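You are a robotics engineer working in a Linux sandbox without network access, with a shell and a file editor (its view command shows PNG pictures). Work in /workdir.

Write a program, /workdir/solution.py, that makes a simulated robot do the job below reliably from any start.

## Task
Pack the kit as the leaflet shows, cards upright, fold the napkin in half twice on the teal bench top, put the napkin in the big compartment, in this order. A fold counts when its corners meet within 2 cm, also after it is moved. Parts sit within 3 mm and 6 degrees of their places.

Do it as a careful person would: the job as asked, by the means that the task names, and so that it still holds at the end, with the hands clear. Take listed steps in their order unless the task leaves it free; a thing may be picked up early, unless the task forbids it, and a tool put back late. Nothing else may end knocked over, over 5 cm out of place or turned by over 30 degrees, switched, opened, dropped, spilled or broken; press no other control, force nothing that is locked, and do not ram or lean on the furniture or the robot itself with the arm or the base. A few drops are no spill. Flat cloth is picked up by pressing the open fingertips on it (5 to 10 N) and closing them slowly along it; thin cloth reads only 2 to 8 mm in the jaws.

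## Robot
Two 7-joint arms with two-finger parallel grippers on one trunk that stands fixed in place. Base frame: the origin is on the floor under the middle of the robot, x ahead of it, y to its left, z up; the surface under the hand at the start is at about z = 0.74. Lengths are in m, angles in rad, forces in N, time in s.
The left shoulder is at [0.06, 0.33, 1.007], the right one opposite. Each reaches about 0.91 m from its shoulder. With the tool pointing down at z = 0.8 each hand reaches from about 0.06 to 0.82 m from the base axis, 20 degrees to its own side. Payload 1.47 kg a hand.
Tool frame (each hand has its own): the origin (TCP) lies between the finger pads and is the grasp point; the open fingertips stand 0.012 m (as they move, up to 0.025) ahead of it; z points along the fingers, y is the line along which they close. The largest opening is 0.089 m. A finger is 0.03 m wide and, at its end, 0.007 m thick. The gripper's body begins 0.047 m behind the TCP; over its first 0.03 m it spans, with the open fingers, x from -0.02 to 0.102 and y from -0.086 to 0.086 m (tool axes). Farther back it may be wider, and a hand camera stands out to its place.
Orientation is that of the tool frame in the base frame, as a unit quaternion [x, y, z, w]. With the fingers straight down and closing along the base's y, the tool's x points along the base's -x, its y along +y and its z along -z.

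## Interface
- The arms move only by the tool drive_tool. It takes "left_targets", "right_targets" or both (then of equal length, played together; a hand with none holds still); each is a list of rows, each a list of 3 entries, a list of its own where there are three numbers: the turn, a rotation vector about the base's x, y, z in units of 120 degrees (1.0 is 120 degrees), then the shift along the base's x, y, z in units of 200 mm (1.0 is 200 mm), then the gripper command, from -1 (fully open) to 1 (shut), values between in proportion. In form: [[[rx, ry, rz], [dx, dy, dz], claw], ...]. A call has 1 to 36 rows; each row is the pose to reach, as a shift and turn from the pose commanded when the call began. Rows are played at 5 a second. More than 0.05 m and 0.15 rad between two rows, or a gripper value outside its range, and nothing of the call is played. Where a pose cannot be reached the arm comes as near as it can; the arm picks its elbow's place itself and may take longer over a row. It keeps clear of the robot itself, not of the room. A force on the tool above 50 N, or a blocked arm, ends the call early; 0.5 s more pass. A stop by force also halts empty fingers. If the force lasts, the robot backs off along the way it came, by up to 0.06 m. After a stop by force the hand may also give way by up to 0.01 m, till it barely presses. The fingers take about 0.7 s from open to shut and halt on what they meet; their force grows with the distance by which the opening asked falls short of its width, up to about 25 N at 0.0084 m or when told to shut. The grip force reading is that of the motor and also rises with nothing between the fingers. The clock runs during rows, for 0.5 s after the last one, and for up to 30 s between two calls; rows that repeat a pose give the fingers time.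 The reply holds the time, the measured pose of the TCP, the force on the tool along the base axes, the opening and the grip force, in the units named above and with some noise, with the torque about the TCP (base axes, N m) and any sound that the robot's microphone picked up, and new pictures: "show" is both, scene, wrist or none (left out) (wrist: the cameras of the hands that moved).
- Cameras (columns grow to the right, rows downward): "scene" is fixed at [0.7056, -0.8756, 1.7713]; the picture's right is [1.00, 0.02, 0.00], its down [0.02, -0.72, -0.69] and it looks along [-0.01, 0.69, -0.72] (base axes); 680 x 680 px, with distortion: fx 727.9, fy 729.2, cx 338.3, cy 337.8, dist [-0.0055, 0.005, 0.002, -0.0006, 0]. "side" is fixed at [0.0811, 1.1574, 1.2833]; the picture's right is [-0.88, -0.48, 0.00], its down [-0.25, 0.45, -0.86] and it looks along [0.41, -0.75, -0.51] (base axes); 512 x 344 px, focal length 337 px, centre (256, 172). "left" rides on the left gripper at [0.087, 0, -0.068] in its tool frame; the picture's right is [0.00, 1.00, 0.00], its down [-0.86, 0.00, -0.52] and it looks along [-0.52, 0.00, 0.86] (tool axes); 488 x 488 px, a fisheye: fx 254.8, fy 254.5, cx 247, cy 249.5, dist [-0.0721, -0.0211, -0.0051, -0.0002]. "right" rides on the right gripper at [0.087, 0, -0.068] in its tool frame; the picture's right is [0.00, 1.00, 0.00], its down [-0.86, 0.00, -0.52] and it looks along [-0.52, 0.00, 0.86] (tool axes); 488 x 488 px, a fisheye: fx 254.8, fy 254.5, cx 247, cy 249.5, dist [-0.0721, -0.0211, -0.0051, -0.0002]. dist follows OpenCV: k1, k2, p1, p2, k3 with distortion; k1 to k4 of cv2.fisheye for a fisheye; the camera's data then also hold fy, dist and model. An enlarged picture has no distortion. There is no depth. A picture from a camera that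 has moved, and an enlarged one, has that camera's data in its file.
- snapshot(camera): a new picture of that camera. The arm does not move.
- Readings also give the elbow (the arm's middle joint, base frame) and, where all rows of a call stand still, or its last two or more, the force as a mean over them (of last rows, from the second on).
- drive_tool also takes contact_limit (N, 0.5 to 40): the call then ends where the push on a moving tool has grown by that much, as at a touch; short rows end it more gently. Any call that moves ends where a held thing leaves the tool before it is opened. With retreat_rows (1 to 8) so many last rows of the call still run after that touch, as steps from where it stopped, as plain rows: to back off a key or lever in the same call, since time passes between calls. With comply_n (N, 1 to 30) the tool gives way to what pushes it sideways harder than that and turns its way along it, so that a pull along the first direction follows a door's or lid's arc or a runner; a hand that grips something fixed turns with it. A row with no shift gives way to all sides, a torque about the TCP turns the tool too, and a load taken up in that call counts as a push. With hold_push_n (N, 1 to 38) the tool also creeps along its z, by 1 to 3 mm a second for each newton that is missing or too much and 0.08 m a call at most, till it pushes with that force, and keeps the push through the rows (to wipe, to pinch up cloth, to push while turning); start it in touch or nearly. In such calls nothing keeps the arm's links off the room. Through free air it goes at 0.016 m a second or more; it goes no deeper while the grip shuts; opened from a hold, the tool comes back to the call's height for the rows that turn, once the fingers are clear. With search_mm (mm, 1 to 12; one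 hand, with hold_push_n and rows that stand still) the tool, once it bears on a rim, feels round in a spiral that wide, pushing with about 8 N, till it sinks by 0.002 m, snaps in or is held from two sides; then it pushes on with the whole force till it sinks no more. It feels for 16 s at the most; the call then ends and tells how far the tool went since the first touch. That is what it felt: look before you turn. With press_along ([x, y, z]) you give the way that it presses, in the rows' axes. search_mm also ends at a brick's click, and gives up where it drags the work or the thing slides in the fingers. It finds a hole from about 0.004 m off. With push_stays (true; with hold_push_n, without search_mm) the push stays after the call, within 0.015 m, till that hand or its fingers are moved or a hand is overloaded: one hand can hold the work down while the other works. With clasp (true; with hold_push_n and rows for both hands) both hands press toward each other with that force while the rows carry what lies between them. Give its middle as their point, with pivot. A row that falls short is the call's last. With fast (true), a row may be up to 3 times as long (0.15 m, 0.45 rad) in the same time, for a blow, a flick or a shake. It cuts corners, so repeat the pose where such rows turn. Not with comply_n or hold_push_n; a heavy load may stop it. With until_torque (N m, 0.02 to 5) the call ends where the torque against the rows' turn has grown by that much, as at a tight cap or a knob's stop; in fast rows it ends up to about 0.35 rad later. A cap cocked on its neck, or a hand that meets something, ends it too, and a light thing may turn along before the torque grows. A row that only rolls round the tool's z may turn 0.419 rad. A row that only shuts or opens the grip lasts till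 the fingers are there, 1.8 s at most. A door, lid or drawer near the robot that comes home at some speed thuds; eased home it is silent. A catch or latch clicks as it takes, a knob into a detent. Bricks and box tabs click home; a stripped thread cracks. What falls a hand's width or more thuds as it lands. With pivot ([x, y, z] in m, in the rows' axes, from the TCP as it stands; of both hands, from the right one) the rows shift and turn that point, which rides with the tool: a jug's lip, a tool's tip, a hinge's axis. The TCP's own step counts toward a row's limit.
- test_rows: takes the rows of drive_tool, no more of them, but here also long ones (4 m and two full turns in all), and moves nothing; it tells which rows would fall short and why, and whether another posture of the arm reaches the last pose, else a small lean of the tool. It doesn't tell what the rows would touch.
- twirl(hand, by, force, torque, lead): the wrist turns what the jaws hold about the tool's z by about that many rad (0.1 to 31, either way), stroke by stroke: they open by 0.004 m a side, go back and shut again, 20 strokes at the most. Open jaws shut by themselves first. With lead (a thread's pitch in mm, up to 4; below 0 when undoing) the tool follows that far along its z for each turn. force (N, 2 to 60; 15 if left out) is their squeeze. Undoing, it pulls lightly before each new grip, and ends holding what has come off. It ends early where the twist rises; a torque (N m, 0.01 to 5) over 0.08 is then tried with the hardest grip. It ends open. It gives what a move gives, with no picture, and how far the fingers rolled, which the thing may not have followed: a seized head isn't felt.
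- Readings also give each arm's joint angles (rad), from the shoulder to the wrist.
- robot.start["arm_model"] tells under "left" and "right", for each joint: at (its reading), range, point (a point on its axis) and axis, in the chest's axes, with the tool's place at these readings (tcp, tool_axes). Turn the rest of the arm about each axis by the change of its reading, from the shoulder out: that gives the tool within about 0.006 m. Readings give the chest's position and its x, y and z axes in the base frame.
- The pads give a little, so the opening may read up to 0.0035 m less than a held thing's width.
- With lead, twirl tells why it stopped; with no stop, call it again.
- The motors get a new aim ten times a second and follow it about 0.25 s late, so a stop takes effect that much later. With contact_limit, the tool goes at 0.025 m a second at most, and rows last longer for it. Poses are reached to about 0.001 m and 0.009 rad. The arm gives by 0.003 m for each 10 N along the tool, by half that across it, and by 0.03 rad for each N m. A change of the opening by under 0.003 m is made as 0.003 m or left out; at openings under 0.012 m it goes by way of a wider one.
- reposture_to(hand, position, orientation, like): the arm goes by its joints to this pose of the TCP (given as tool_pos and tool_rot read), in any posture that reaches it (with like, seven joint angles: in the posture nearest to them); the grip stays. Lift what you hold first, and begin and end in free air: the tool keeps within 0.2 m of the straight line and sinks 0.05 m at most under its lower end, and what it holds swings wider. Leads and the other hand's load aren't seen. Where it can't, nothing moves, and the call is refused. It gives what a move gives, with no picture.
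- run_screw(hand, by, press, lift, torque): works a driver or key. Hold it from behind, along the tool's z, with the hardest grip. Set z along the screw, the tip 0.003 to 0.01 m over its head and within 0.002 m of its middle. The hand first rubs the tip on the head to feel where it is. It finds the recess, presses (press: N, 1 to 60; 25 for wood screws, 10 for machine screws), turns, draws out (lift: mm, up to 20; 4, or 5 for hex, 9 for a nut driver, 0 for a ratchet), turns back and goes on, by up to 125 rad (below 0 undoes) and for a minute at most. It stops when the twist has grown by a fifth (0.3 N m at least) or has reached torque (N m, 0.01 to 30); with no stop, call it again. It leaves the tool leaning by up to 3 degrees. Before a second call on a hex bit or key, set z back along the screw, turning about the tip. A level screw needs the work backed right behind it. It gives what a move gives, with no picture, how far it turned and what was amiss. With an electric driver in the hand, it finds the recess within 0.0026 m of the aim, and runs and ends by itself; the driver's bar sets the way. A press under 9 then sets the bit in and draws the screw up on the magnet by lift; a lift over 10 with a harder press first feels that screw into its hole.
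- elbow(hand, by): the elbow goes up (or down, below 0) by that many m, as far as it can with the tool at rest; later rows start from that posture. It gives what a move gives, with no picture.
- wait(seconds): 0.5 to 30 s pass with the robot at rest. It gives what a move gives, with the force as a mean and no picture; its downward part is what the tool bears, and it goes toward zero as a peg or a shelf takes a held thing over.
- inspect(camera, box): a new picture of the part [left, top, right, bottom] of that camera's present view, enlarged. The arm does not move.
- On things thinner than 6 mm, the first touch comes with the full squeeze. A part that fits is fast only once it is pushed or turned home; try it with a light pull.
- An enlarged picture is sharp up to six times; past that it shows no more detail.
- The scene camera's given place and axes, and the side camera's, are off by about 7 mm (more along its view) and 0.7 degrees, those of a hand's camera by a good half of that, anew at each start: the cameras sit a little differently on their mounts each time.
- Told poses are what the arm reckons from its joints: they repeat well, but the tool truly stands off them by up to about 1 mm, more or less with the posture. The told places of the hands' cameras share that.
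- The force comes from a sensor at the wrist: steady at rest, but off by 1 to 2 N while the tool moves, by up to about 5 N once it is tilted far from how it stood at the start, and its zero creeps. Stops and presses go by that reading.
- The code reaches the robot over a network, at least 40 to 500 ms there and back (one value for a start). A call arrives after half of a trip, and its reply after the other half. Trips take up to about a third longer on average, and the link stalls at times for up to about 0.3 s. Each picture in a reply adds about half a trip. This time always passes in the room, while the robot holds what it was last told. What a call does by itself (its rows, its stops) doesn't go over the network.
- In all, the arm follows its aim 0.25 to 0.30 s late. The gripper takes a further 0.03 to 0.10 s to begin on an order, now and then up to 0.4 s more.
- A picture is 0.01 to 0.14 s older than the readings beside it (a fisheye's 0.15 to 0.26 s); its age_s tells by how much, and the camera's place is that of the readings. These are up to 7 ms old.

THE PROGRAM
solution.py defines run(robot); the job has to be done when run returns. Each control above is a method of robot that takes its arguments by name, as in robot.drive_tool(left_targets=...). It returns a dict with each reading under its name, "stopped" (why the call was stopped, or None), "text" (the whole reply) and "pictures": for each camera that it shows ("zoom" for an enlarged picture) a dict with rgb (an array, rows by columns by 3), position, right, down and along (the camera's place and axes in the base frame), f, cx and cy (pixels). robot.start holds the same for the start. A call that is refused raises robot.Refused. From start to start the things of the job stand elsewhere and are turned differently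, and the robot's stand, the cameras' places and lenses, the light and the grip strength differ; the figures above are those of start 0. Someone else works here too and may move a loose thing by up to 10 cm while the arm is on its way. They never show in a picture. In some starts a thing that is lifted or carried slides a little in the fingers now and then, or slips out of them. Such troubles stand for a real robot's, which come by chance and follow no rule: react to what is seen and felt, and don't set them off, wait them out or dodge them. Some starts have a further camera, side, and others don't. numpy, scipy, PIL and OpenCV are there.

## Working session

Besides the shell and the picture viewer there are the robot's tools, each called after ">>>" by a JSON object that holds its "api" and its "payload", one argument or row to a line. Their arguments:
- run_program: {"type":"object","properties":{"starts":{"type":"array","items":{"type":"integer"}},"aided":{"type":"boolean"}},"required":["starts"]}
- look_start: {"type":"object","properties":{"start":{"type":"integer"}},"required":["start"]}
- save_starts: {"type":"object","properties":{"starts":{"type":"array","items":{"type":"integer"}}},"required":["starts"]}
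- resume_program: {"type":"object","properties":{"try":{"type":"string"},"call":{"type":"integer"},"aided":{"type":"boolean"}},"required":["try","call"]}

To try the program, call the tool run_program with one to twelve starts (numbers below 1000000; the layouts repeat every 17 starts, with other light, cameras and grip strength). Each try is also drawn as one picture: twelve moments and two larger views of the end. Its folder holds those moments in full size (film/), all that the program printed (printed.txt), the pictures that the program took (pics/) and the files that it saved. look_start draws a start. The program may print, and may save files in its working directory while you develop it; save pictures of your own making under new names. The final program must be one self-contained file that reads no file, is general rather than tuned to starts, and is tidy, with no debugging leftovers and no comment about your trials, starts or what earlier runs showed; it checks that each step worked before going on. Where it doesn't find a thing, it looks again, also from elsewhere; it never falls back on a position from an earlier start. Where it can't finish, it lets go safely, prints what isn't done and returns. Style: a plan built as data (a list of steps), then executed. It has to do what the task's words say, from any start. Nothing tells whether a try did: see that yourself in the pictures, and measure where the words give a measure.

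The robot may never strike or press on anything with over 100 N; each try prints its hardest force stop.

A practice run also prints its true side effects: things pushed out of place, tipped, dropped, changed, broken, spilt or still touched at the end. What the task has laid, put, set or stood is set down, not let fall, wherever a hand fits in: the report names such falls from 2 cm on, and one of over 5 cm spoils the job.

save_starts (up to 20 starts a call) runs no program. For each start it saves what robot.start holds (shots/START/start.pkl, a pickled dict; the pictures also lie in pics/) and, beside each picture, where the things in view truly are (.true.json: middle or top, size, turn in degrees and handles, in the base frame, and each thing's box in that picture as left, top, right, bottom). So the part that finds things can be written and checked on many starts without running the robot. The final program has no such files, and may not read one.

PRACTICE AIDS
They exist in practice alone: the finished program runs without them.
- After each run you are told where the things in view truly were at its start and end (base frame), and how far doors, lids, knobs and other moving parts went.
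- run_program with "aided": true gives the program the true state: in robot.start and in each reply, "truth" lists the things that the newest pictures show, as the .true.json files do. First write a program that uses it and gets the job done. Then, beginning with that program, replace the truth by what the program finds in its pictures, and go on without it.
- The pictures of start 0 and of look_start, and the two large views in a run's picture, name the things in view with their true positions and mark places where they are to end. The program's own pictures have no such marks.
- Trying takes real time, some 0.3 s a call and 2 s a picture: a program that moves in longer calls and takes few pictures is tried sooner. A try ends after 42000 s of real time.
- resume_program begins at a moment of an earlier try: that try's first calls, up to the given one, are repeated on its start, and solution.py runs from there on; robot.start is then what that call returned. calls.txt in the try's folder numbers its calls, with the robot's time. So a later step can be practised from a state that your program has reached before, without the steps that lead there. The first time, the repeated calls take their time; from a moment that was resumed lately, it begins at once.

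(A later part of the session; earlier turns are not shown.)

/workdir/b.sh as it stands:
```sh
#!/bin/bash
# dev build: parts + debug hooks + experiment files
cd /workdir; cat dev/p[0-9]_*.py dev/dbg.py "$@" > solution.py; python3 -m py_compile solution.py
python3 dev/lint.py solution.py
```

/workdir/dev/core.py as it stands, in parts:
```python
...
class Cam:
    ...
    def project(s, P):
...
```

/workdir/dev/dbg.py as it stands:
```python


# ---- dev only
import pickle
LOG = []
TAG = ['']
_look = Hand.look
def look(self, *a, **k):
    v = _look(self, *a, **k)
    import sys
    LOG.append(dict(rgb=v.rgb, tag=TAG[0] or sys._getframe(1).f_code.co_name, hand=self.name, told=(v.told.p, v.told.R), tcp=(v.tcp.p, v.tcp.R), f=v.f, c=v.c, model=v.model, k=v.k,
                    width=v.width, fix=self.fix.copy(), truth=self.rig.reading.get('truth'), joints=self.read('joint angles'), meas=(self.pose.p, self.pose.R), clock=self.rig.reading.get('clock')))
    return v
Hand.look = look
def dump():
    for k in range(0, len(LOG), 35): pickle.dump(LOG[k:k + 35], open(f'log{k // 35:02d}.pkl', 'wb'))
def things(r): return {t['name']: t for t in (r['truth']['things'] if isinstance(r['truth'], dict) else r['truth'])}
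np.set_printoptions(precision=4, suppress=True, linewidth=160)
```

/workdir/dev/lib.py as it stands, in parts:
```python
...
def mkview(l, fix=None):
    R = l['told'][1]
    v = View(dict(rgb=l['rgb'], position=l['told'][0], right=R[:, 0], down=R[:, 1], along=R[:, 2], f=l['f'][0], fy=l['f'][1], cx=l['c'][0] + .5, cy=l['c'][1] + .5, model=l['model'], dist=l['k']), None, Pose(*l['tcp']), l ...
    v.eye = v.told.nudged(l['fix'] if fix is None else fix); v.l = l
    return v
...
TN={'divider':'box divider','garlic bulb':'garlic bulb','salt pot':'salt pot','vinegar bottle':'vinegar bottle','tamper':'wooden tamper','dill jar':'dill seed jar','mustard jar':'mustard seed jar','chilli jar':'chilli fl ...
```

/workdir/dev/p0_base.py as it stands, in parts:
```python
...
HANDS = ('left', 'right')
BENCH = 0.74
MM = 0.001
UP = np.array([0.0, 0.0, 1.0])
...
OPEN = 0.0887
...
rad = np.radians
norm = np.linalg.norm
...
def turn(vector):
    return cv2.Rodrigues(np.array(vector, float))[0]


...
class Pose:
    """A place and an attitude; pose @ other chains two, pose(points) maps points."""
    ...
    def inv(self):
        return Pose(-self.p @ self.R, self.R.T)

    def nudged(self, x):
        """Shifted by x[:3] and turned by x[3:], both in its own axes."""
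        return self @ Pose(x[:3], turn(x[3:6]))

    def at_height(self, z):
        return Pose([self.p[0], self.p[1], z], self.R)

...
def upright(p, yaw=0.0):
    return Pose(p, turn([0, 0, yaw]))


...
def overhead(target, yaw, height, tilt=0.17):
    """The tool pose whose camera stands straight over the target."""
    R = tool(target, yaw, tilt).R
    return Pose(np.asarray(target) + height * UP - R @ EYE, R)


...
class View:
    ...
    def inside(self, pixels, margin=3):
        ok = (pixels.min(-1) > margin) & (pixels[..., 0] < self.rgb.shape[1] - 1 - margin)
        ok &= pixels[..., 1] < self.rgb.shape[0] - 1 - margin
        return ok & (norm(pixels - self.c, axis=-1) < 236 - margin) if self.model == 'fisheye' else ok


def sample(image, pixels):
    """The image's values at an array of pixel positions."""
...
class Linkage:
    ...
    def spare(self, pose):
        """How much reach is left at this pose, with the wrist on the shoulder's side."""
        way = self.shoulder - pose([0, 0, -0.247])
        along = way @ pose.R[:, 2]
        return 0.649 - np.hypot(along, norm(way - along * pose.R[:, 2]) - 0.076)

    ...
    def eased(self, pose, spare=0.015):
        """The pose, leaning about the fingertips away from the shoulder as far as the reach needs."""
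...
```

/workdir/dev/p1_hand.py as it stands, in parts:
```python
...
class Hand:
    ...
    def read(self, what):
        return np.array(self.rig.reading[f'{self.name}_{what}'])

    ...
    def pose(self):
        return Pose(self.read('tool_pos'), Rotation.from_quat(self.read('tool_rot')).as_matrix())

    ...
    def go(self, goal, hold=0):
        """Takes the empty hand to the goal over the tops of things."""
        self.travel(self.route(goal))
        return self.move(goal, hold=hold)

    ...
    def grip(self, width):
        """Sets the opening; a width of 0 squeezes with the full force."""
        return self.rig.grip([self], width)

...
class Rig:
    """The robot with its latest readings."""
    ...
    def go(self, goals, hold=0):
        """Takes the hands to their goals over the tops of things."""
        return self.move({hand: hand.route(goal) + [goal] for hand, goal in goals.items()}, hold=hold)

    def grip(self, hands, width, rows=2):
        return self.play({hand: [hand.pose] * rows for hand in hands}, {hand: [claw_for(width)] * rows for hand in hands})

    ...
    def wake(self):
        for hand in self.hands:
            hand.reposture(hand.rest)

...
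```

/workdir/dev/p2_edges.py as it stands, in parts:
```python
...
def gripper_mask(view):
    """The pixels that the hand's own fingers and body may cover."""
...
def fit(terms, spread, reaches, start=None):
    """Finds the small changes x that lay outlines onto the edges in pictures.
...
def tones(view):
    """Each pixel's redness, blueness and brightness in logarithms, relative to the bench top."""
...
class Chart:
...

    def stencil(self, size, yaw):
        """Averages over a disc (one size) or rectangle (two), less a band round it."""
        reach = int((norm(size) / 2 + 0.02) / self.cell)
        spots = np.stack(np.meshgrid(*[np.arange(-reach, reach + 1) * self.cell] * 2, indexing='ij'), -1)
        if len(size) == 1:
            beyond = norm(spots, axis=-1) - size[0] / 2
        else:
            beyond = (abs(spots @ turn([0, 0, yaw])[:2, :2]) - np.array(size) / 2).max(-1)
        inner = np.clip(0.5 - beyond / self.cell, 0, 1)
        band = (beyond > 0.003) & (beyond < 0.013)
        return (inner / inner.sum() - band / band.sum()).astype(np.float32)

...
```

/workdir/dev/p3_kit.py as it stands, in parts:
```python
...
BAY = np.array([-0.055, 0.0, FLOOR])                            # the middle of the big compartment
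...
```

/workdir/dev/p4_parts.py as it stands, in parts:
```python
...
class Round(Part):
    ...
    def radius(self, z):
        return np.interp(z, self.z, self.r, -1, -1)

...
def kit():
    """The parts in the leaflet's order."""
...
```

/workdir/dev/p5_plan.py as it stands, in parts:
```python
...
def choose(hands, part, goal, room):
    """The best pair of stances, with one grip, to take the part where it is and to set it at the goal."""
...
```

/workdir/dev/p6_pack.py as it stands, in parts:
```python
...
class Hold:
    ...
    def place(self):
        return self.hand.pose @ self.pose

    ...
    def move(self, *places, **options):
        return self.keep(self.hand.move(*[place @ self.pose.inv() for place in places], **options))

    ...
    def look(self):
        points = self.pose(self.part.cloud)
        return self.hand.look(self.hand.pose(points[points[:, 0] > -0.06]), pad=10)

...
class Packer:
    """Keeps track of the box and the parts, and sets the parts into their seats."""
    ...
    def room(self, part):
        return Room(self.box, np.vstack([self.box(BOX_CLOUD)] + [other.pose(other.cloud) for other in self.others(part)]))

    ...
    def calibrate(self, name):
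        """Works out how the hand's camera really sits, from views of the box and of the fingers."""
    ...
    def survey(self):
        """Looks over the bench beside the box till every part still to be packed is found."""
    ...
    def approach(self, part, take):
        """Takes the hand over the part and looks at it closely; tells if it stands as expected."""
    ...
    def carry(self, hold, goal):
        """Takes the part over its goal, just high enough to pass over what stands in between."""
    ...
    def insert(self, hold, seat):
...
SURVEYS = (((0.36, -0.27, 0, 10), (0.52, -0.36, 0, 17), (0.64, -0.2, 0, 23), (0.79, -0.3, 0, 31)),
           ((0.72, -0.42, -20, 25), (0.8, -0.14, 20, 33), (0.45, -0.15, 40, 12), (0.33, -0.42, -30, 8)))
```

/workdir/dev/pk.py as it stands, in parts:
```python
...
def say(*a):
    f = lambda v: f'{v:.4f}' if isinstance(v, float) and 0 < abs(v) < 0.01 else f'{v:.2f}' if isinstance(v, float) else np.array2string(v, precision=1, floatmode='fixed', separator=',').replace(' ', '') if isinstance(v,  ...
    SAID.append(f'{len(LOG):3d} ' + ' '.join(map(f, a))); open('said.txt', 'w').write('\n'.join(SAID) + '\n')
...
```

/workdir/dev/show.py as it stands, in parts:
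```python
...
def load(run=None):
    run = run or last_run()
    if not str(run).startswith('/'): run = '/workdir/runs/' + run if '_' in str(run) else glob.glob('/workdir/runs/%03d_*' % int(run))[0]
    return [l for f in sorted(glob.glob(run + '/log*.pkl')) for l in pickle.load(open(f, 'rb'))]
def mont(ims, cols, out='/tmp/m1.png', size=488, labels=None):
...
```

View /tmp/m1.png

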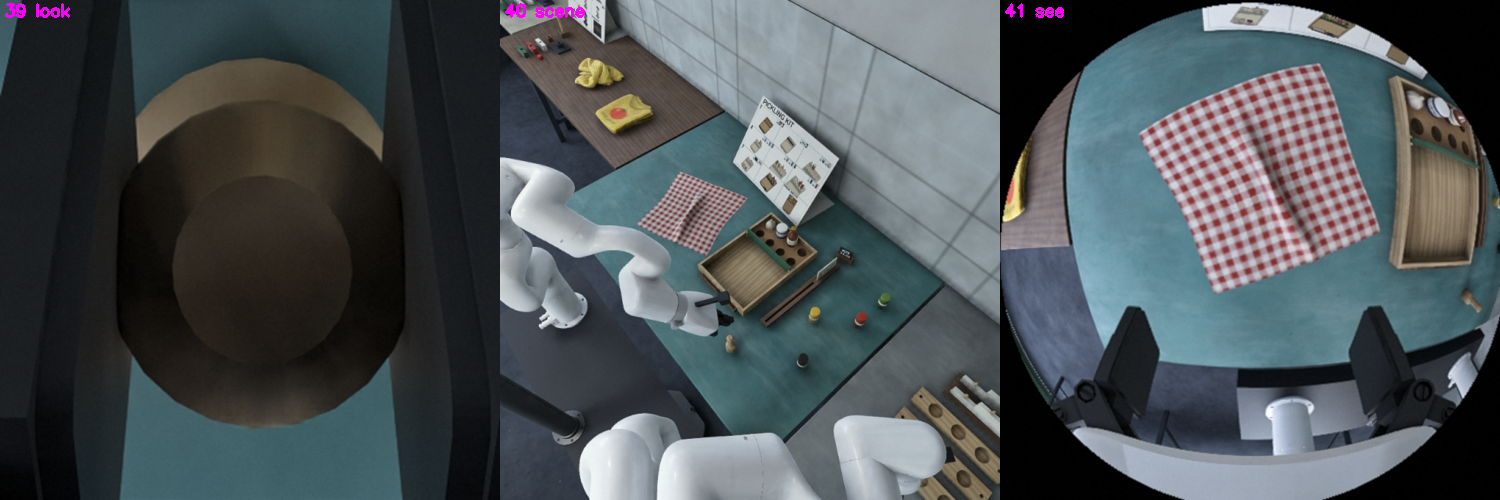

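```bash
cd /workdir && cat >> dev/pk.py <<'EOF'
_note = Rig.note
def note(self, reply):
    import sys
    f = max(norm(reply.get(h + '_contact_force', [0])) for h in HANDS)
    s = reply.get('stopped')
    if f > 22 or s and 'touch' not in s[:60] and 'contact' not in s[:80]:
        fr, names = sys._getframe(1), []
        while fr and len(names) < 6: names.append(fr.f_code.co_name); fr = fr.f_back
        say('  STOP', round(f), str(s)[:110], '<'.join(names))
    return _note(self, reply)
Rig.note = note
EOF
cat > dev/drop.py <<'EOF'
def run(robot):
    rig = Rig(robot); pk = Packer(rig)
    try:
        rig.wake(); pk.calibrate('right'); pk.survey()
        rng = np.random.default_rng(int(pk.box.p[0] * 1e4)); rounds = [p for p in pk.parts.values() if not p.rest]
        inbay = rng.choice(8, 2, replace=False)
        for k, part in enumerate(rounds):
            goal = pk.box @ Pose(BAY + [0, 0.05 if k == inbay[0] else -0.05, 0])
            pair = choose([rig.right], part, goal, pk.room(part))
            if not pair: continue
            take, put = pair; grip = take.pose.inv() @ take.tool; part.pose = take.pose
            pk.approach(part, take); hold = pk.take(part, take, part.pose @ grip)
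            if not hold: continue
            h = take.hand
            try:
                if k in inbay: pk.carry(hold, put.pose)
                hold.move(hold.place.at_height(BENCH + 0.035))
                tilt = np.arccos(-h.pose.R[2, 2]); a = rad(40) if tilt < rad(20) or h.arm.spare(h.pose) < 0.12 else -rad(40)
                h.move(Pose(h.pose.p, turn(a * h.pose.R[:, 1]) @ h.pose.R), hold=1)
            except Slipped: say('SLIP', part.name)
            h.grip(hold.width + 0.02); rig.note(robot.wait(seconds=1)); h.move(h.arm.eased(h.pose + 0.1 * UP))
            part.pose = None
        h = rig.right; h.grip(OPEN); TAG[0] = 'fallen'
        for x, y, yaw, tilt in SURVEYS[0] + SURVEYS[1] + ((pk.box.p[0] - 0.05, 0, 20, 15),):
            h.go(h.arm.eased(overhead([x, pk.box.p[1] + y, BENCH], rad(yaw), 0.33, rad(tilt))), hold=3); h.look()
        LOG[-1]['box'] = (pk.box.p, pk.box.R)
    finally: dump()
EOF
./b.sh dev/pk.py dev/drop.py
```

```text
undefined peek in pinch_middle
undefined peek in hang_and_lay
undefined peek in see
undefined peek in stow
```

>>> {"api": "run_program", "payload": {
  "starts": [1,5,9,83,28,48],
  "aided": true
}}

```text
start 1: the program ran to its end; ended at 373 s after 230 calls; force stops 0; side effects: none; picture: runs/090_start1/film.png
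truly, at the start (base frame, m): gift box middle [0.61, -0.001, 0.758], turned -91.0 degrees; dill seed jar middle [0.83, -0.345, 0.773], turned 126.0 degrees; mustard seed jar middle [0.333, -0.166, 0.773], turned 85.0 degrees; chilli flake jar middle [0.607, -0.228, 0.773], turned -103.0 degrees; peppercorn jar middle [0.505, -0.236, 0.773], turned 97.0 degrees; garlic bulb middle [0.425, -0.362, 0.766], turned -34.0 degrees; salt pot middle [0.545, -0.326, 0.769], turned -143.0 degrees; vinegar bottle middle [0.655, -0.311, 0.793], turned 87.0 degrees; wooden tamper middle [0.759, -0.345, 0.785], turned -44.0 degrees; box divider middle [0.639, -0.154, 0.767], turned 0.0 degrees; gift card middle [0.809, -0.154, 0.773], turned 0.0 degrees; kit price ticket middle [0.71, -0.23, 0.769], turned -117.0 degrees; napkin middle [0.607, 0.375, 0.742], its own corners [[0.41, 0.469, 0.741], [0.513, 0.181, 0.741], [0.805, 0.278, 0.741], [0.699, 0.575, 0.741]], 92% lying open; teal bench top top [0.613, 0.14, 0.74], turned -90.0 degrees; big compartment top [0.554, -0.001, 0.746], turned -91.0 degrees; cup tread middle [0.488, -0.76, 0.746], turned -90.0 degrees
truly, at the end (base frame, m): gift box middle [0.61, -0.001, 0.758], turned -91.0 degrees; dill seed jar middle [0.803, -0.344, 0.755], turned 88.0 degrees; mustard seed jar middle [0.326, -0.165, 0.755], turned 115.0 degrees; chilli flake jar middle [0.548, 0.037, 0.761], turned -46.0 degrees; peppercorn jar middle [0.546, -0.054, 0.761], turned 122.0 degrees; garlic bulb middle [0.45, -0.367, 0.766], turned -43.0 degrees; salt pot middle [0.536, -0.325, 0.76], turned -92.0 degrees; vinegar bottle middle [0.67, -0.312, 0.758], turned 90.0 degrees; wooden tamper middle [0.709, -0.344, 0.755], turned -97.0 degrees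; box divider middle [0.639, -0.154, 0.767], turned 0.0 degrees; gift card middle [0.809, -0.154, 0.773], turned 0.0 degrees; kit price ticket middle [0.71, -0.23, 0.769], turned -117.0 degrees; napkin middle [0.607, 0.375, 0.742], its own corners [[0.41, 0.469, 0.741], [0.513, 0.181, 0.741], [0.805, 0.278, 0.741], [0.699, 0.575, 0.741]], 92% lying open; teal bench top top [0.613, 0.14, 0.74], turned -90.0 degrees; big compartment top [0.554, -0.001, 0.746], turned -91.0 degrees; divider rack middle [0.694, -0.154, 0.748], turned 0.0 degrees

start 5: the program ran to its end; ended at 377 s after 234 calls; force stops 0; side effects: none; picture: runs/090_start5/film.png
truly, at the start (base frame, m): gift box middle [0.574, -0.039, 0.758], turned -84.0 degrees; dill seed jar middle [0.405, -0.261, 0.773], turned 38.0 degrees; mustard seed jar middle [0.468, -0.295, 0.773], turned 16.0 degrees; chilli flake jar middle [0.883, -0.318, 0.773], turned -31.0 degrees; peppercorn jar middle [0.678, -0.428, 0.773], turned 133.0 degrees; garlic bulb middle [0.609, -0.289, 0.766], turned -140.0 degrees; salt pot middle [0.714, -0.364, 0.769], turned -67.0 degrees; vinegar bottle middle [0.514, -0.371, 0.793], turned 132.0 degrees; wooden tamper middle [0.534, -0.297, 0.785], turned -97.0 degrees; box divider middle [0.569, -0.213, 0.767], turned 2.0 degrees; gift card middle [0.739, -0.208, 0.773], turned 2.0 degrees; kit price ticket middle [0.818, -0.291, 0.769], turned -69.0 degrees; napkin middle [0.607, 0.343, 0.742], its own corners [[0.428, 0.467, 0.741], [0.483, 0.167, 0.741], [0.787, 0.216, 0.741], [0.729, 0.525, 0.741]], 92% lying open; teal bench top top [0.613, 0.09, 0.74], turned -90.0 degrees; big compartment top [0.518, -0.044, 0.746], turned -84.0 degrees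; divider rack middle [0.624, -0.212, 0.748], turned 2.0 degrees
truly, at the end (base frame, m): gift box middle [0.574, -0.039, 0.758], turned -84.0 degrees; dill seed jar middle [0.397, -0.263, 0.755], turned 102.0 degrees; mustard seed jar middle [0.456, -0.299, 0.755], turned 97.0 degrees; chilli flake jar middle [0.926, -0.4, 0.755], turned -50.0 degrees; peppercorn jar middle [0.651, -0.428, 0.755], turned 85.0 degrees; garlic bulb middle [0.535, 0.018, 0.772], turned -155.0 degrees; salt pot middle [0.525, -0.107, 0.766], turned -33.0 degrees; vinegar bottle middle [0.499, -0.369, 0.758], turned 88.0 degrees; wooden tamper middle [0.656, -0.291, 0.755], turned -85.0 degrees; box divider middle [0.569, -0.213, 0.767], turned 2.0 degrees; gift card middle [0.739, -0.208, 0.773], turned 2.0 degrees; kit price ticket middle [0.814, -0.287, 0.769], turned -68.0 degrees; napkin middle [0.607, 0.343, 0.742], its own corners [[0.428, 0.467, 0.741], [0.483, 0.167, 0.741], [0.787, 0.216, 0.741], [0.729, 0.525, 0.741]], 92% lying open; teal bench top top [0.613, 0.09, 0.74], turned -90.0 degrees; big compartment top [0.518, -0.044, 0.746], turned -84.0 degrees; divider rack middle [0.624, -0.212, 0.748], turned 2.0 degrees

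start 9: the program ran to its end; ended at 363 s after 236 calls; force stops 0; side effects: none; picture: runs/090_start9/film.png
truly, at the start (base frame, m): gift box middle [0.628, -0.052, 0.758], turned -91.0 degrees; dill seed jar middle [0.62, -0.397, 0.773], turned 153.0 degrees; mustard seed jar middle [0.483, -0.329, 0.773], turned -65.0 degrees; chilli flake jar middle [0.695, -0.274, 0.773], turned 47.0 degrees; peppercorn jar middle [0.513, -0.44, 0.773], turned -20.0 degrees; garlic bulb middle [0.69, -0.454, 0.766], turned 136.0 degrees; salt pot middle [0.575, -0.311, 0.769], turned 104.0 degrees; vinegar bottle middle [0.815, -0.398, 0.793], turned 61.0 degrees; wooden tamper middle [0.672, -0.348, 0.785], turned 90.0 degrees; box divider middle [0.573, -0.215, 0.767], turned 0.0 degrees; gift card middle [0.743, -0.214, 0.773], turned 0.0 degrees; kit price ticket middle [0.861, -0.306, 0.769], turned -97.0 degrees; napkin middle [0.583, 0.301, 0.742], its own corners [[0.415, 0.439, 0.741], [0.446, 0.134, 0.741], [0.752, 0.159, 0.741], [0.72, 0.473, 0.741]], 92% lying open; teal bench top top [0.613, 0.09, 0.74], turned -90.0 degrees; big compartment top [0.572, -0.052, 0.746], turned -91.0 degrees; cup tread middle [0.488, -0.81, 0.746], turned -90.0 degrees
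truly, at the end (base frame, m): gift box middle [0.628, -0.052, 0.758], turned -91.0 degrees; dill seed jar middle [0.545, -0.107, 0.761], turned 105.0 degrees; mustard seed jar middle [0.476, -0.327, 0.755], turned -94.0 degrees; chilli flake jar middle [0.668, -0.277, 0.755], turned 99.0 degrees; peppercorn jar middle [0.479, -0.512, 0.755], turned 83.0 degrees; garlic bulb middle [0.597, 0.012, 0.772], turned 154.0 degrees; salt pot middle [0.565, -0.309, 0.76], turned 75.0 degrees; vinegar bottle middle [0.8, -0.394, 0.758], turned 79.0 degrees; wooden tamper middle [0.571, -0.366, 0.755], turned 98.0 degrees; box divider middle [0.573, -0.215, 0.767], turned 0.0 degrees; gift card middle [0.743, -0.214, 0.773], turned 0.0 degrees; kit price ticket middle [0.861, -0.306, 0.769], turned -97.0 degrees; napkin middle [0.583, 0.301, 0.742], its own corners [[0.415, 0.439, 0.741], [0.446, 0.134, 0.741], [0.752, 0.159, 0.741], [0.72, 0.473, 0.741]], 92% lying open; teal bench top top [0.613, 0.09, 0.74], turned -90.0 degrees; big compartment top [0.572, -0.052, 0.746], turned -91.0 degrees; divider rack middle [0.628, -0.215, 0.748], turned 0.0 degrees

start 83: the program ran to its end; ended at 352 s after 233 calls; force stops 0; side effects: none; picture: runs/090_start83/film.png
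truly, at the start (base frame, m): gift box middle [0.616, -0.059, 0.758], turned -90.0 degrees; dill seed jar middle [0.904, -0.138, 0.773], turned -79.0 degrees; mustard seed jar middle [0.374, -0.208, 0.773], turned -154.0 degrees; chilli flake jar middle [0.464, -0.326, 0.773], turned -51.0 degrees; peppercorn jar middle [0.669, -0.356, 0.773], turned 107.0 degrees; garlic bulb middle [0.55, -0.31, 0.766], turned -27.0 degrees; salt pot middle [0.635, -0.285, 0.769], turned 35.0 degrees; vinegar bottle middle [0.533, -0.427, 0.793], turned -173.0 degrees; wooden tamper middle [0.32, -0.292, 0.785], turned 84.0 degrees; box divider middle [0.544, -0.213, 0.767], turned -1.0 degrees; gift card middle [0.714, -0.215, 0.773], turned -1.0 degrees; kit price ticket middle [0.731, -0.381, 0.769], turned -96.0 degrees; napkin middle [0.559, 0.305, 0.742], its own corners [[0.377, 0.425, 0.741], [0.44, 0.125, 0.741], [0.742, 0.182, 0.741], [0.677, 0.49, 0.741]], 93% lying open; teal bench top top [0.613, 0.09, 0.74], turned -90.0 degrees; big compartment top [0.56, -0.058, 0.746], turned -90.0 degrees; divider rack middle [0.599, -0.213, 0.748], turned -1.0 degrees
truly, at the end (base frame, m): gift box middle [0.616, -0.059, 0.758], turned -90.0 degrees; dill seed jar middle [0.891, -0.149, 0.755], turned -91.0 degrees; mustard seed jar middle [0.354, -0.212, 0.755], turned -71.0 degrees; chilli flake jar middle [0.444, -0.322, 0.755], turned -93.0 degrees; peppercorn jar middle [0.66, -0.359, 0.755], turned 93.0 degrees; garlic bulb middle [0.576, -0.312, 0.766], turned -58.0 degrees; salt pot middle [0.624, -0.286, 0.76], turned 90.0 degrees; vinegar bottle middle [0.546, -0.115, 0.764], turned -70.0 degrees; wooden tamper middle [0.65, 0.003, 0.768], turned 153.0 degrees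; box divider middle [0.545, -0.213, 0.767], turned -1.0 degrees; gift card middle [0.716, -0.217, 0.773], turned -1.0 degrees; kit price ticket middle [0.731, -0.381, 0.769], turned -96.0 degrees; napkin middle [0.559, 0.305, 0.742], its own corners [[0.377, 0.425, 0.741], [0.44, 0.125, 0.741], [0.742, 0.182, 0.741], [0.677, 0.49, 0.741]], 93% lying open; teal bench top top [0.613, 0.09, 0.74], turned -90.0 degrees; big compartment top [0.56, -0.058, 0.746], turned -90.0 degrees; divider rack middle [0.6, -0.214, 0.748], turned -1.0 degrees

start 28: the program ran to its end; ended at 410 s after 248 calls; force stops 0; side effects: none; picture: runs/090_start28/film.png
truly, at the start (base frame, m): gift box middle [0.576, -0.142, 0.758], turned -85.0 degrees; dill seed jar middle [0.677, -0.525, 0.773], turned -157.0 degrees; mustard seed jar middle [0.644, -0.418, 0.773], turned -173.0 degrees; chilli flake jar middle [0.866, -0.337, 0.773], turned 50.0 degrees; peppercorn jar middle [0.528, -0.514, 0.773], turned -112.0 degrees; garlic bulb middle [0.704, -0.415, 0.766], turned -147.0 degrees; salt pot middle [0.507, -0.441, 0.769], turned 86.0 degrees; vinegar bottle middle [0.365, -0.49, 0.793], turned 17.0 degrees; wooden tamper middle [0.354, -0.382, 0.785], turned -50.0 degrees; box divider middle [0.55, -0.344, 0.767], turned -1.0 degrees; gift card middle [0.72, -0.345, 0.773], turned -1.0 degrees; kit price ticket middle [0.855, -0.428, 0.769], turned -71.0 degrees; napkin middle [0.594, 0.24, 0.742], its own corners [[0.439, 0.393, 0.741], [0.442, 0.087, 0.741], [0.749, 0.084, 0.741], [0.745, 0.399, 0.741]], 92% lying open; teal bench top top [0.613, -0.01, 0.74], turned -90.0 degrees; big compartment top [0.52, -0.147, 0.746], turned -85.0 degrees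; divider rack middle [0.605, -0.345, 0.748], turned -1.0 degrees
truly, at the end (base frame, m): gift box middle [0.576, -0.142, 0.758], turned -85.0 degrees; dill seed jar middle [0.665, -0.518, 0.755], turned -112.0 degrees; mustard seed jar middle [0.499, -0.105, 0.761], turned -72.0 degrees; chilli flake jar middle [0.528, -0.185, 0.761], turned 149.0 degrees; peppercorn jar middle [0.515, -0.513, 0.755], turned -104.0 degrees; garlic bulb middle [0.723, -0.43, 0.766], turned 177.0 degrees; salt pot middle [0.424, -0.388, 0.76], turned 92.0 degrees; vinegar bottle middle [0.352, -0.484, 0.758], turned 62.0 degrees; wooden tamper middle [0.275, -0.37, 0.755], turned -104.0 degrees; box divider middle [0.55, -0.344, 0.767], turned -1.0 degrees; gift card middle [0.72, -0.345, 0.773], turned -1.0 degrees; kit price ticket middle [0.855, -0.428, 0.769], turned -71.0 degrees; napkin middle [0.594, 0.24, 0.742], its own corners [[0.439, 0.393, 0.741], [0.442, 0.087, 0.741], [0.749, 0.084, 0.741], [0.745, 0.399, 0.741]], 92% lying open; teal bench top top [0.613, -0.01, 0.74], turned -90.0 degrees; big compartment top [0.52, -0.147, 0.746], turned -85.0 degrees; divider rack middle [0.605, -0.345, 0.748], turned -1.0 degrees

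start 48: the program ran to its end; ended at 442 s after 230 calls; force stops 0; side effects: none; picture: runs/090_start48/film.png
truly, at the start (base frame, m): gift box middle [0.596, -0.058, 0.758], turned -92.0 degrees; dill seed jar middle [0.568, -0.393, 0.773], turned 87.0 degrees; mustard seed jar middle [0.349, -0.262, 0.773], turned 153.0 degrees; chilli flake jar middle [0.718, -0.356, 0.773], turned -125.0 degrees; peppercorn jar middle [0.459, -0.272, 0.773], turned 100.0 degrees; garlic bulb middle [0.634, -0.376, 0.766], turned -5.0 degrees; salt pot middle [0.63, -0.299, 0.769], turned -148.0 degrees; vinegar bottle middle [0.804, -0.395, 0.793], turned -172.0 degrees; wooden tamper middle [0.383, -0.347, 0.785], turned -41.0 degrees; box divider middle [0.573, -0.215, 0.767], turned 0.0 degrees; gift card middle [0.743, -0.214, 0.773], turned 0.0 degrees; kit price ticket middle [0.859, -0.208, 0.769], turned -95.0 degrees; napkin middle [0.635, 0.311, 0.742], its own corners [[0.459, 0.44, 0.741], [0.507, 0.137, 0.741], [0.812, 0.179, 0.741], [0.762, 0.49, 0.741]], 93% lying open; teal bench top top [0.613, 0.09, 0.74], turned -90.0 degrees; big compartment top [0.54, -0.056, 0.746], turned -92.0 degrees; pickling kit leaflet middle [0.916, 0.273, 0.873], turned -91.0 degrees
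truly, at the end (base frame, m): gift box middle [0.596, -0.058, 0.758], turned -92.0 degrees; dill seed jar middle [0.53, -0.112, 0.761], turned 118.0 degrees; mustard seed jar middle [0.335, -0.264, 0.755], turned 101.0 degrees; chilli flake jar middle [0.539, -0.004, 0.761], turned -56.0 degrees; peppercorn jar middle [0.444, -0.274, 0.755], turned 99.0 degrees; garlic bulb middle [0.656, -0.357, 0.766], turned 28.0 degrees; salt pot middle [0.621, -0.305, 0.76], turned -81.0 degrees; vinegar bottle middle [0.789, -0.39, 0.758], turned -101.0 degrees; wooden tamper middle [0.418, -0.347, 0.785], turned -39.0 degrees; box divider middle [0.573, -0.215, 0.767], turned 0.0 degrees; gift card middle [0.743, -0.214, 0.773], turned 0.0 degrees; kit price ticket middle [0.859, -0.208, 0.769], turned -95.0 degrees; napkin middle [0.635, 0.311, 0.742], its own corners [[0.459, 0.44, 0.741], [0.507, 0.137, 0.741], [0.812, 0.179, 0.741], [0.762, 0.49, 0.741]], 93% lying open; teal bench top top [0.613, 0.09, 0.74], turned -90.0 degrees; big compartment top [0.54, -0.056, 0.746], turned -92.0 degrees; divider rack middle [0.628, -0.215, 0.748], turned 0.0 degrees
```

```bash
cd /workdir && cat > /tmp/a.py <<'EOF'
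import sys; sys.path.insert(0,'dev')
from lib import *
ims=[]
for r,ks in (('090_start1',(-7,-1)),('090_start9',(-8,)),('090_start83',(-6,-1)),('090_start28',(-9,))):
    L=load(r); ims+= [L[k]['rgb'] for k in ks]
mont(ims,3,size=520)
t=L[-1]['truth']; t=t['things'] if isinstance(t,dict) else t
print([x for x in t if 'chilli' in x['name'] or 'rack' in x['name']])
EOF
python3 /tmp/a.py
```

```text
[{'name': 'chilli flake jar', 'centre': [0.528, -0.185, 0.761], 'size': [0.03, 0.03, 0.066], 'yaw': 149.0, 'tilt': 90, 'foot_top_z': [0.74, 0.782]}, {'name': 'divider rack', 'centre': [0.605, -0.345, 0.748], 'size': [0.344, 0.032, 0.016], 'yaw': -1.0, 'tilt': 0, 'foot_top_z': [0.74, 0.756]}]
```

View /tmp/m1.png

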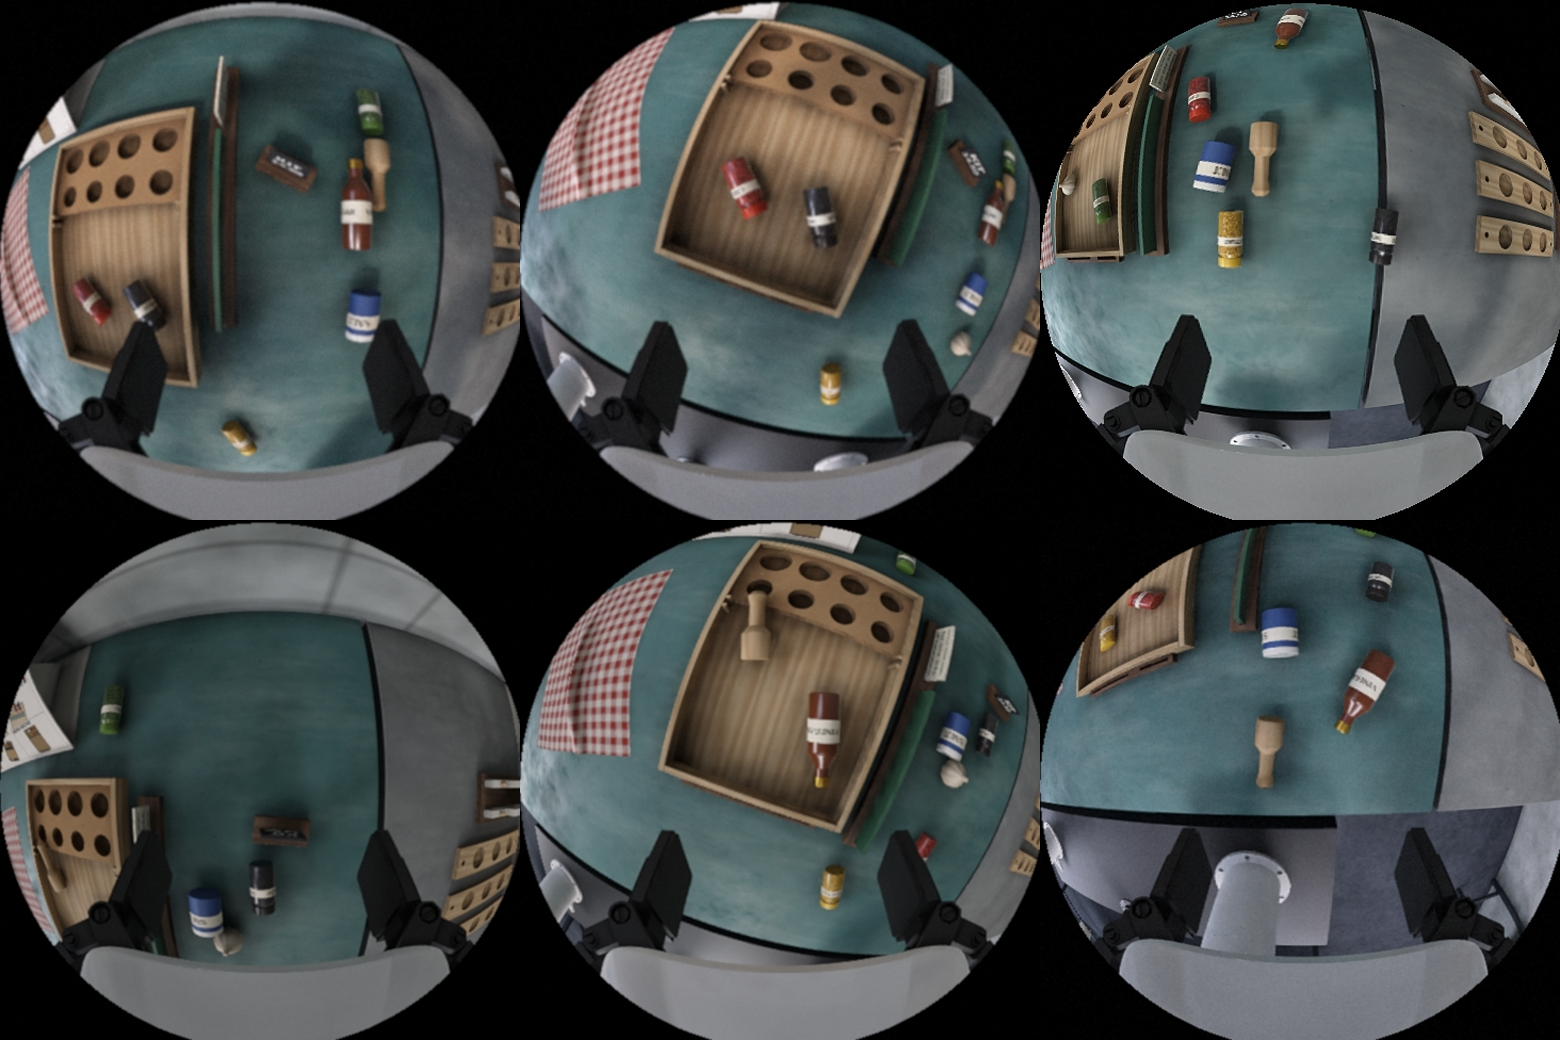

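```bash
cd /workdir && mkdir -p bak && cp dev/p[0-9]_*.py bak/ && python3 - <<'EOF'
import re
def sub(f, a, b, n=1):
    s = open(f).read(); assert s.count(a) >= 1, (f, a); open(f, 'w').write(s.replace(a, b) if n == 0 else s.replace(a, b, n))
open('dev/ed.py', 'w').write('''def sub(f, a, b):
    f = '/workdir/dev/' + f; s = open(f).read(); assert s.count(a) == 1, (f, a, s.count(a)); open(f, 'w').write(s.replace(a, b))
def cut(f, a, z, b):
    """replace from a up to (not including) z"""
    f = '/workdir/dev/' + f; s = open(f).read(); assert s.count(a) == 1, (f, a, s.count(a)); i = s.index(a); j = s.index(z, i + 1) if z else len(s); open(f, 'w').write(s[:i] + b + s[j:])
''')
import sys; sys.path.insert(0, 'dev')
from ed import *
cut('p2_edges.py', '    def stencil(self', None, '''    def stencil(self, yaw, size, offset=0.0):
        """Averages over a disc (one size) or a rectangle (two) that is offset along its y, less a band round it."""
        reach = int((norm(size) / 2 + abs(offset) + 0.02) / self.cell)
        spots = np.stack(np.meshgrid(*[np.arange(-reach, reach + 1) * self.cell] * 2, indexing='ij'), -1)
        if len(size) == 1:
            beyond = norm(spots, axis=-1) - size[0] / 2
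        else:
            beyond = (abs(spots @ turn([0, 0, yaw])[:2, :2] - [0, offset]) - np.array(size) / 2).max(-1)
        inner = np.clip(0.5 - beyond / self.cell, 0, 1)
        band = (beyond > 0.003) & (beyond < 0.013)
        return (inner / inner.sum() - band / band.sum()).astype(np.float32)

    def guesses(self, patches, count, allowed=1):
        """The likeliest poses of a thing with these patches (height, colour, size, any offset), with their scores."""
        yaws = [0.0] if len(patches[0][2]) == 1 else rad(np.arange(-90, 90, 3)) * (len(patches[0]) - 2)
        maps = [self.layer(*patch[:2]) for patch in patches]
        scores = np.array([sum(cv2.filter2D(layer, -1, self.stencil(yaw, *patch[2:]), borderType=cv2.BORDER_CONSTANT)
                               for layer, patch in zip(maps, patches)) / len(maps) for yaw in yaws])
        best = scores.max(0) * allowed
        found = []
        for _ in range(count):
            cell = np.unravel_index(best.argmax(), best.shape)
            found.append((upright(self.grid[cell], yaws[scores[:, cell[0], cell[1]].argmax()]), float(best[cell])))
            best[norm(self.grid - self.grid[cell], axis=-1) < 0.02] = -1
        return found
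''')
EOF
cat > /tmp/a.py <<'EOF'
import sys; sys.path.insert(0,'dev')
from lib import *
runs=['090_start%d'%k for k in (1,5,9,83,28,48)]
B={'salt pot':[(2,23),(27,40),(43,49),(51,57)],'vinegar bottle':[(2,27),(31,53),(57,85),(98,106)],'tamper':[(2,31),(42,88)]}
S={}
for r in runs:
    L=[l for l in load(r) if l['tag']=='fallen']; V=[mkview(l) for l in L]; T={}
    for l in L: T.update({t['name']:t for t in (l['truth']['things'] if isinstance(l['truth'],dict) else l['truth'])})
    TT=[tones(v) for v in V]
    for part in kit():
        t=T.get(TN[part.name])
        if part.rest or not t or t['tilt']<60: continue
        c=np.array(t['centre']); vs=sorted(range(9),key=lambda k:norm(V[k].eye.p-c))[:3]; best=(0,)
        for yaw in rad(np.arange(0,360,15)):
            pose=upright(c,yaw)@Pose([0,-part.height/2,0],turn([-np.pi/2,0,0]))
            x,met,n=fit([(V[k],gripper_mask(V[k]),part.outline,lambda x,k=k:pose.nudged(x).inv()@V[k].eye) for k in vs],[.002,1e-6,.002,.03,.1,1e-6],(.004,.002))
            if met>best[0]: best=(met,pose.nudged(x))
        for j,(a,b) in enumerate(B.get(part.name,[(2,24),(31,36),(42,64)])):
            zs=np.linspace(a,b,8)*MM; P=best[1]([[part.radius(z)*np.sin(q),-part.radius(z)*np.cos(q),z] for z in zs for q in (-.6,-.3,0,.3,.6)])
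            for k in vs:
                px=V[k].project(P); ok=V[k].inside(px)&(sample(gripper_mask(V[k]),px)==0)
                if ok.all(): S.setdefault((part.name,a,b),[]).append(sample(TT[k],px))
for k,v in S.items():
    v=np.vstack(v); print(k,len(v),*[np.percentile(v[:,i],[15,50,85]) for i in range(3)])
EOF
time python3 /tmp/a.py
```

```text
('salt pot', 2, 23) 640 [-0.02  0.02  0.09] [0.35 0.42 0.46] [-0.31 -0.03  0.24]
('salt pot', 27, 40) 560 [0.27 0.29 0.32] [-0.08 -0.05 -0.01] [0.5  0.73 0.85]
('salt pot', 43, 49) 560 [0.03 0.11 0.2 ] [0.18 0.32 0.42] [-0.23  0.1   0.36]
('salt pot', 51, 57) 520 [0.25 0.27 0.29] [-0.03 -0.01  0.02] [0.59 0.76 0.93]
('vinegar bottle', 2, 27) 720 [0.49 0.65 0.74] [-0.22 -0.14 -0.06] [-0.48 -0.33  0.06]
('vinegar bottle', 31, 53) 640 [0.3  0.32 0.34] [-0.08 -0.07 -0.05] [0.56 0.77 0.89]
('vinegar bottle', 57, 85) 600 [0.48 0.65 0.79] [-0.24 -0.14 -0.05] [-0.46 -0.17  0.35]
('vinegar bottle', 98, 106) 600 [0.37 0.47 0.55] [-0.83 -0.66 -0.45] [-0.44 -0.05  0.35]
('tamper', 2, 31) 480 [0.41 0.44 0.47] [-0.26 -0.23 -0.2 ] [0.23 0.43 0.58]
('tamper', 42, 88) 560 [0.41 0.46 0.49] [-0.28 -0.24 -0.2 ] [0.11 0.34 0.52]
('dill jar', 2, 24) 680 [0.07 0.1  0.14] [-0.43 -0.35 -0.24] [-0.43 -0.24 -0.02]
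('dill jar', 31, 36) 640 [0.29 0.31 0.33] [-0.1  -0.08 -0.05] [0.47 0.71 0.89]
('dill jar', 42, 64) 560 [0.04 0.08 0.15] [-0.62 -0.42 -0.26] [-0.34  0.01  0.26]
('mustard jar', 2, 24) 720 [0.44 0.48 0.52] [-0.74 -0.6  -0.39] [-0.16  0.13  0.39]
('mustard jar', 31, 36) 720 [0.3  0.31 0.33] [-0.11 -0.08 -0.05] [0.32 0.63 0.8 ]
('mustard jar', 42, 64) 680 [0.39 0.45 0.49] [-0.82 -0.59 -0.39] [-0.01  0.34  0.55]
('chilli jar', 2, 24) 600 [0.7  0.93 1.04] [-0.11 -0.07 -0.01] [-0.47 -0.2   0.14]
('chilli jar', 31, 36) 680 [0.31 0.34 0.37] [-0.09 -0.06 -0.04] [0.37 0.71 0.85]
('chilli jar', 42, 64) 640 [0.7  0.96 1.2 ] [-0.22 -0.09 -0.03] [-0.44 -0.09  0.35]
('peppercorn jar', 2, 24) 720 [0.24 0.28 0.31] [-0.01  0.01  0.05] [-0.78 -0.6  -0.3 ]
('peppercorn jar', 31, 36) 680 [0.28 0.3  0.33] [-0.08 -0.06 -0.04] [0.42 0.7  0.9 ]
('peppercorn jar', 42, 64) 680 [0.27 0.3  0.34] [-0.03  0.01  0.04] [-0.85 -0.48  0.01]
real	0m48.296s
user	0m43.142s
sys	0m2.601s
```

```bash
cd /workdir && python3 - <<'EOF'
import re,glob,numpy as np
S=[];T=[];H=[];G=[];P=[]
for f in sorted(glob.glob('runs/0[5-9]*/said.txt')):
    name=''
    for l in open(f):
        if '== pack' in l: name=l.split('the ')[1].rsplit(' ',1)[0]
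        m=re.search(r'sits \[(.*?)\] ([\d.]+)',l)
        if m: S.append((float(m[2]),round(float(np.hypot(*eval(m[1])[:2])),1),name,f[5:16]))
        m=re.search(r'tap (\w+) ([-\d.]+)',l)
        if m: T.append((float(m[2]),m[1],name[:4]))
        m=re.search(r'held (\w+) \[(.*?)\] \[(.*?)\] (.*)',l)
        if m: H.append((max(map(float,re.findall(r'\(([\d.]+)\)',m[4]))),eval(m[2]),eval(m[3])[1],name[:6],f[5:16]))
        m=re.search(r'pre None \[(.*?)\] [-\d.]+ ([\d.]+)',l)
        if m: P.append((float(m[2]),name[:6]))
print(len(S),sorted(S)[:5],sorted(S,key=lambda s:-s[1])[:4]); print(sorted(T)[:3],sorted(T)[-6:]); print(sorted(P)[:8])
for h in H:
    if h[0]<0.65 or np.abs(h[1]).max()>2.5 or abs(h[2])>10: print(h)
EOF
```

```text
116 [(0.57, 2.3, 'dill jar', '089_start83'), (0.58, 1.3, 'garlic bulb', '066_start44'), (0.59, 0.8, 'tamper', '089_start83'), (0.61, 0.5, 'garlic bulb', '053_start21'), (0.62, 0.7, 'garlic bulb', '066_start36')] [(0.57, 2.3, 'dill jar', '089_start83'), (0.82, 1.9, 'vinegar bottle', '089_start88'), (0.88, 1.6, 'vinegar bottle', '089_start81'), (0.73, 1.6, 'garlic bulb', '089_start84')]
[(0.12, 'True', 'divi'), (0.2, 'True', 'divi'), (0.32, 'True', 'gift')] [(1.52, 'True', 'pric'), (1.7, 'True', 'gift'), (1.9, 'True', 'gift'), (2.0, 'True', 'divi'), (2.5, 'True', 'pric'), (3.62, 'True', 'divi')]
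[(0.02, 'salt p'), (0.03, ''), (0.56, 'garlic'), (0.57, 'gift c'), (0.59, 'garlic'), (0.62, 'garlic'), (0.63, 'garlic'), (0.63, 'garlic')]
(1.0, (-2.4, -0.0, 7.9), -59.7, 'price ', '054_start34')
(0.9, (0.8, -0.2, 4.0), 59.5, 'garlic', '054_start38')
(0.96, (0.1, -0.1, -3.0), 0.5, 'mustar', '054_start38')
(1.0, (-0.0, 0.0, -3.4), -0.0, 'price ', '054_start38')
(0.52, (-0.3, -1.5, 10.0), -73.5, 'tamper', '066_start36')
(0.59, (-1.4, -1.5, 2.4), -40.8, 'tamper', '066_start36')
(0.68, (4.5, 1.1, 4.2), 24.3, 'tamper', '066_start36')
(0.7, (2.2, 2.6, -8.4), 108.4, 'tamper', '066_start36')
(0.53, (-12.0, -5.8, 1.0), -163.3, 'tamper', '066_start36')
(0.82, (-8.6, -2.6, 4.6), -115.8, 'vinega', '089_start82')
(0.86, (7.1, 1.8, -2.1), 85.3, 'vinega', '089_start82')
(0.96, (-0.1, 0.6, -3.3), -0.2, 'vinega', '089_start87')
(1.0, (0.0, 0.0, -2.9), 0.1, 'price ', '089_start88')
```

```bash
cd /workdir && grep -H -B2 -A4 -E "pre None .* 0\.0[23]$" runs/0[5-9]*/said.txt | cut -c6-130; grep -A14 "pack the vinegar" runs/089_start82/said.txt | cut -c1-130
```

```text
066_start41/said.txt- 27  NO GRIP None 0.00
066_start41/said.txt- 27 salt pot right 20.00 0.01 True
066_start41/said.txt: 28  pre None [2.8,-6.7,-0.0] 0.00 0.02
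066_start41/said.txt- 32 survey []
066_start41/said.txt- 32 salt pot right 20.00 0.16 True
066_start41/said.txt- 33  pre None [-0.2,-0.1,0.0] -0.0000 0.95
066_start41/said.txt- 34  grip -0.0001 [0.3,-0.0,-0.1] 0.85

090_start28/said.txt- 12  pre None [-1.2,0.3,0.0] -0.0000 0.79
090_start28/said.txt- 13  grip -0.0013 [-1.0,0.5,0.2] 0.87
090_start28/said.txt: 14  pre None [-6.8,-10.4,0.0] 0.00 0.03
090_start28/said.txt- 18 survey []
090_start28/said.txt- 19  grip -0.0003 [-1.2,0.1,-0.2] 0.88
090_start28/said.txt- 20  pre None [0.1,-0.8,0.0] -0.0000 0.80
090_start28/said.txt- 21  grip 0.0003 [0.1,0.5,-0.1] 0.80
 31 == pack the vinegar bottle 219
 31 vinegar bottle right 20.00 0.02 True
 32  pre None [0.7,0.1,-0.0] 0.0000 0.87
 33  grip 0.0006 [-0.1,-0.3,0.1] 0.87
 34  held True [-8.6,-2.6,4.6] [-0.2,-115.8,-0.1] (np.float64(0.72), 'free', np.float64(0.82))
 35  box [0.1,0.2,-0.8,-0.0,-0.0,-1.9] 0.96 137
 35   true-believed [2.7,0.4,-4.2] tilt 0
 35  lower 1 [19.4,19.4,18.6,18.7,18.6] [-0.2,0.5]
 36  held True [7.1,1.8,-2.1] [-1.5,85.3,-0.7] (np.float64(0.61), 'free', np.float64(0.86))
 37  box [-0.0,0.1,-1.0,-0.0,-0.0,0.2] 0.97 106
 37   true-believed [-0.0,-0.4,-2.2] tilt 5
 37  lower 1 [1.6,1.5] [1.6,0.0]
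 38  sits [0.3,-0.2,0.0] 0.84
 38 == pack the tamper 268
 38 tamper right 5.00 5.13 True
```

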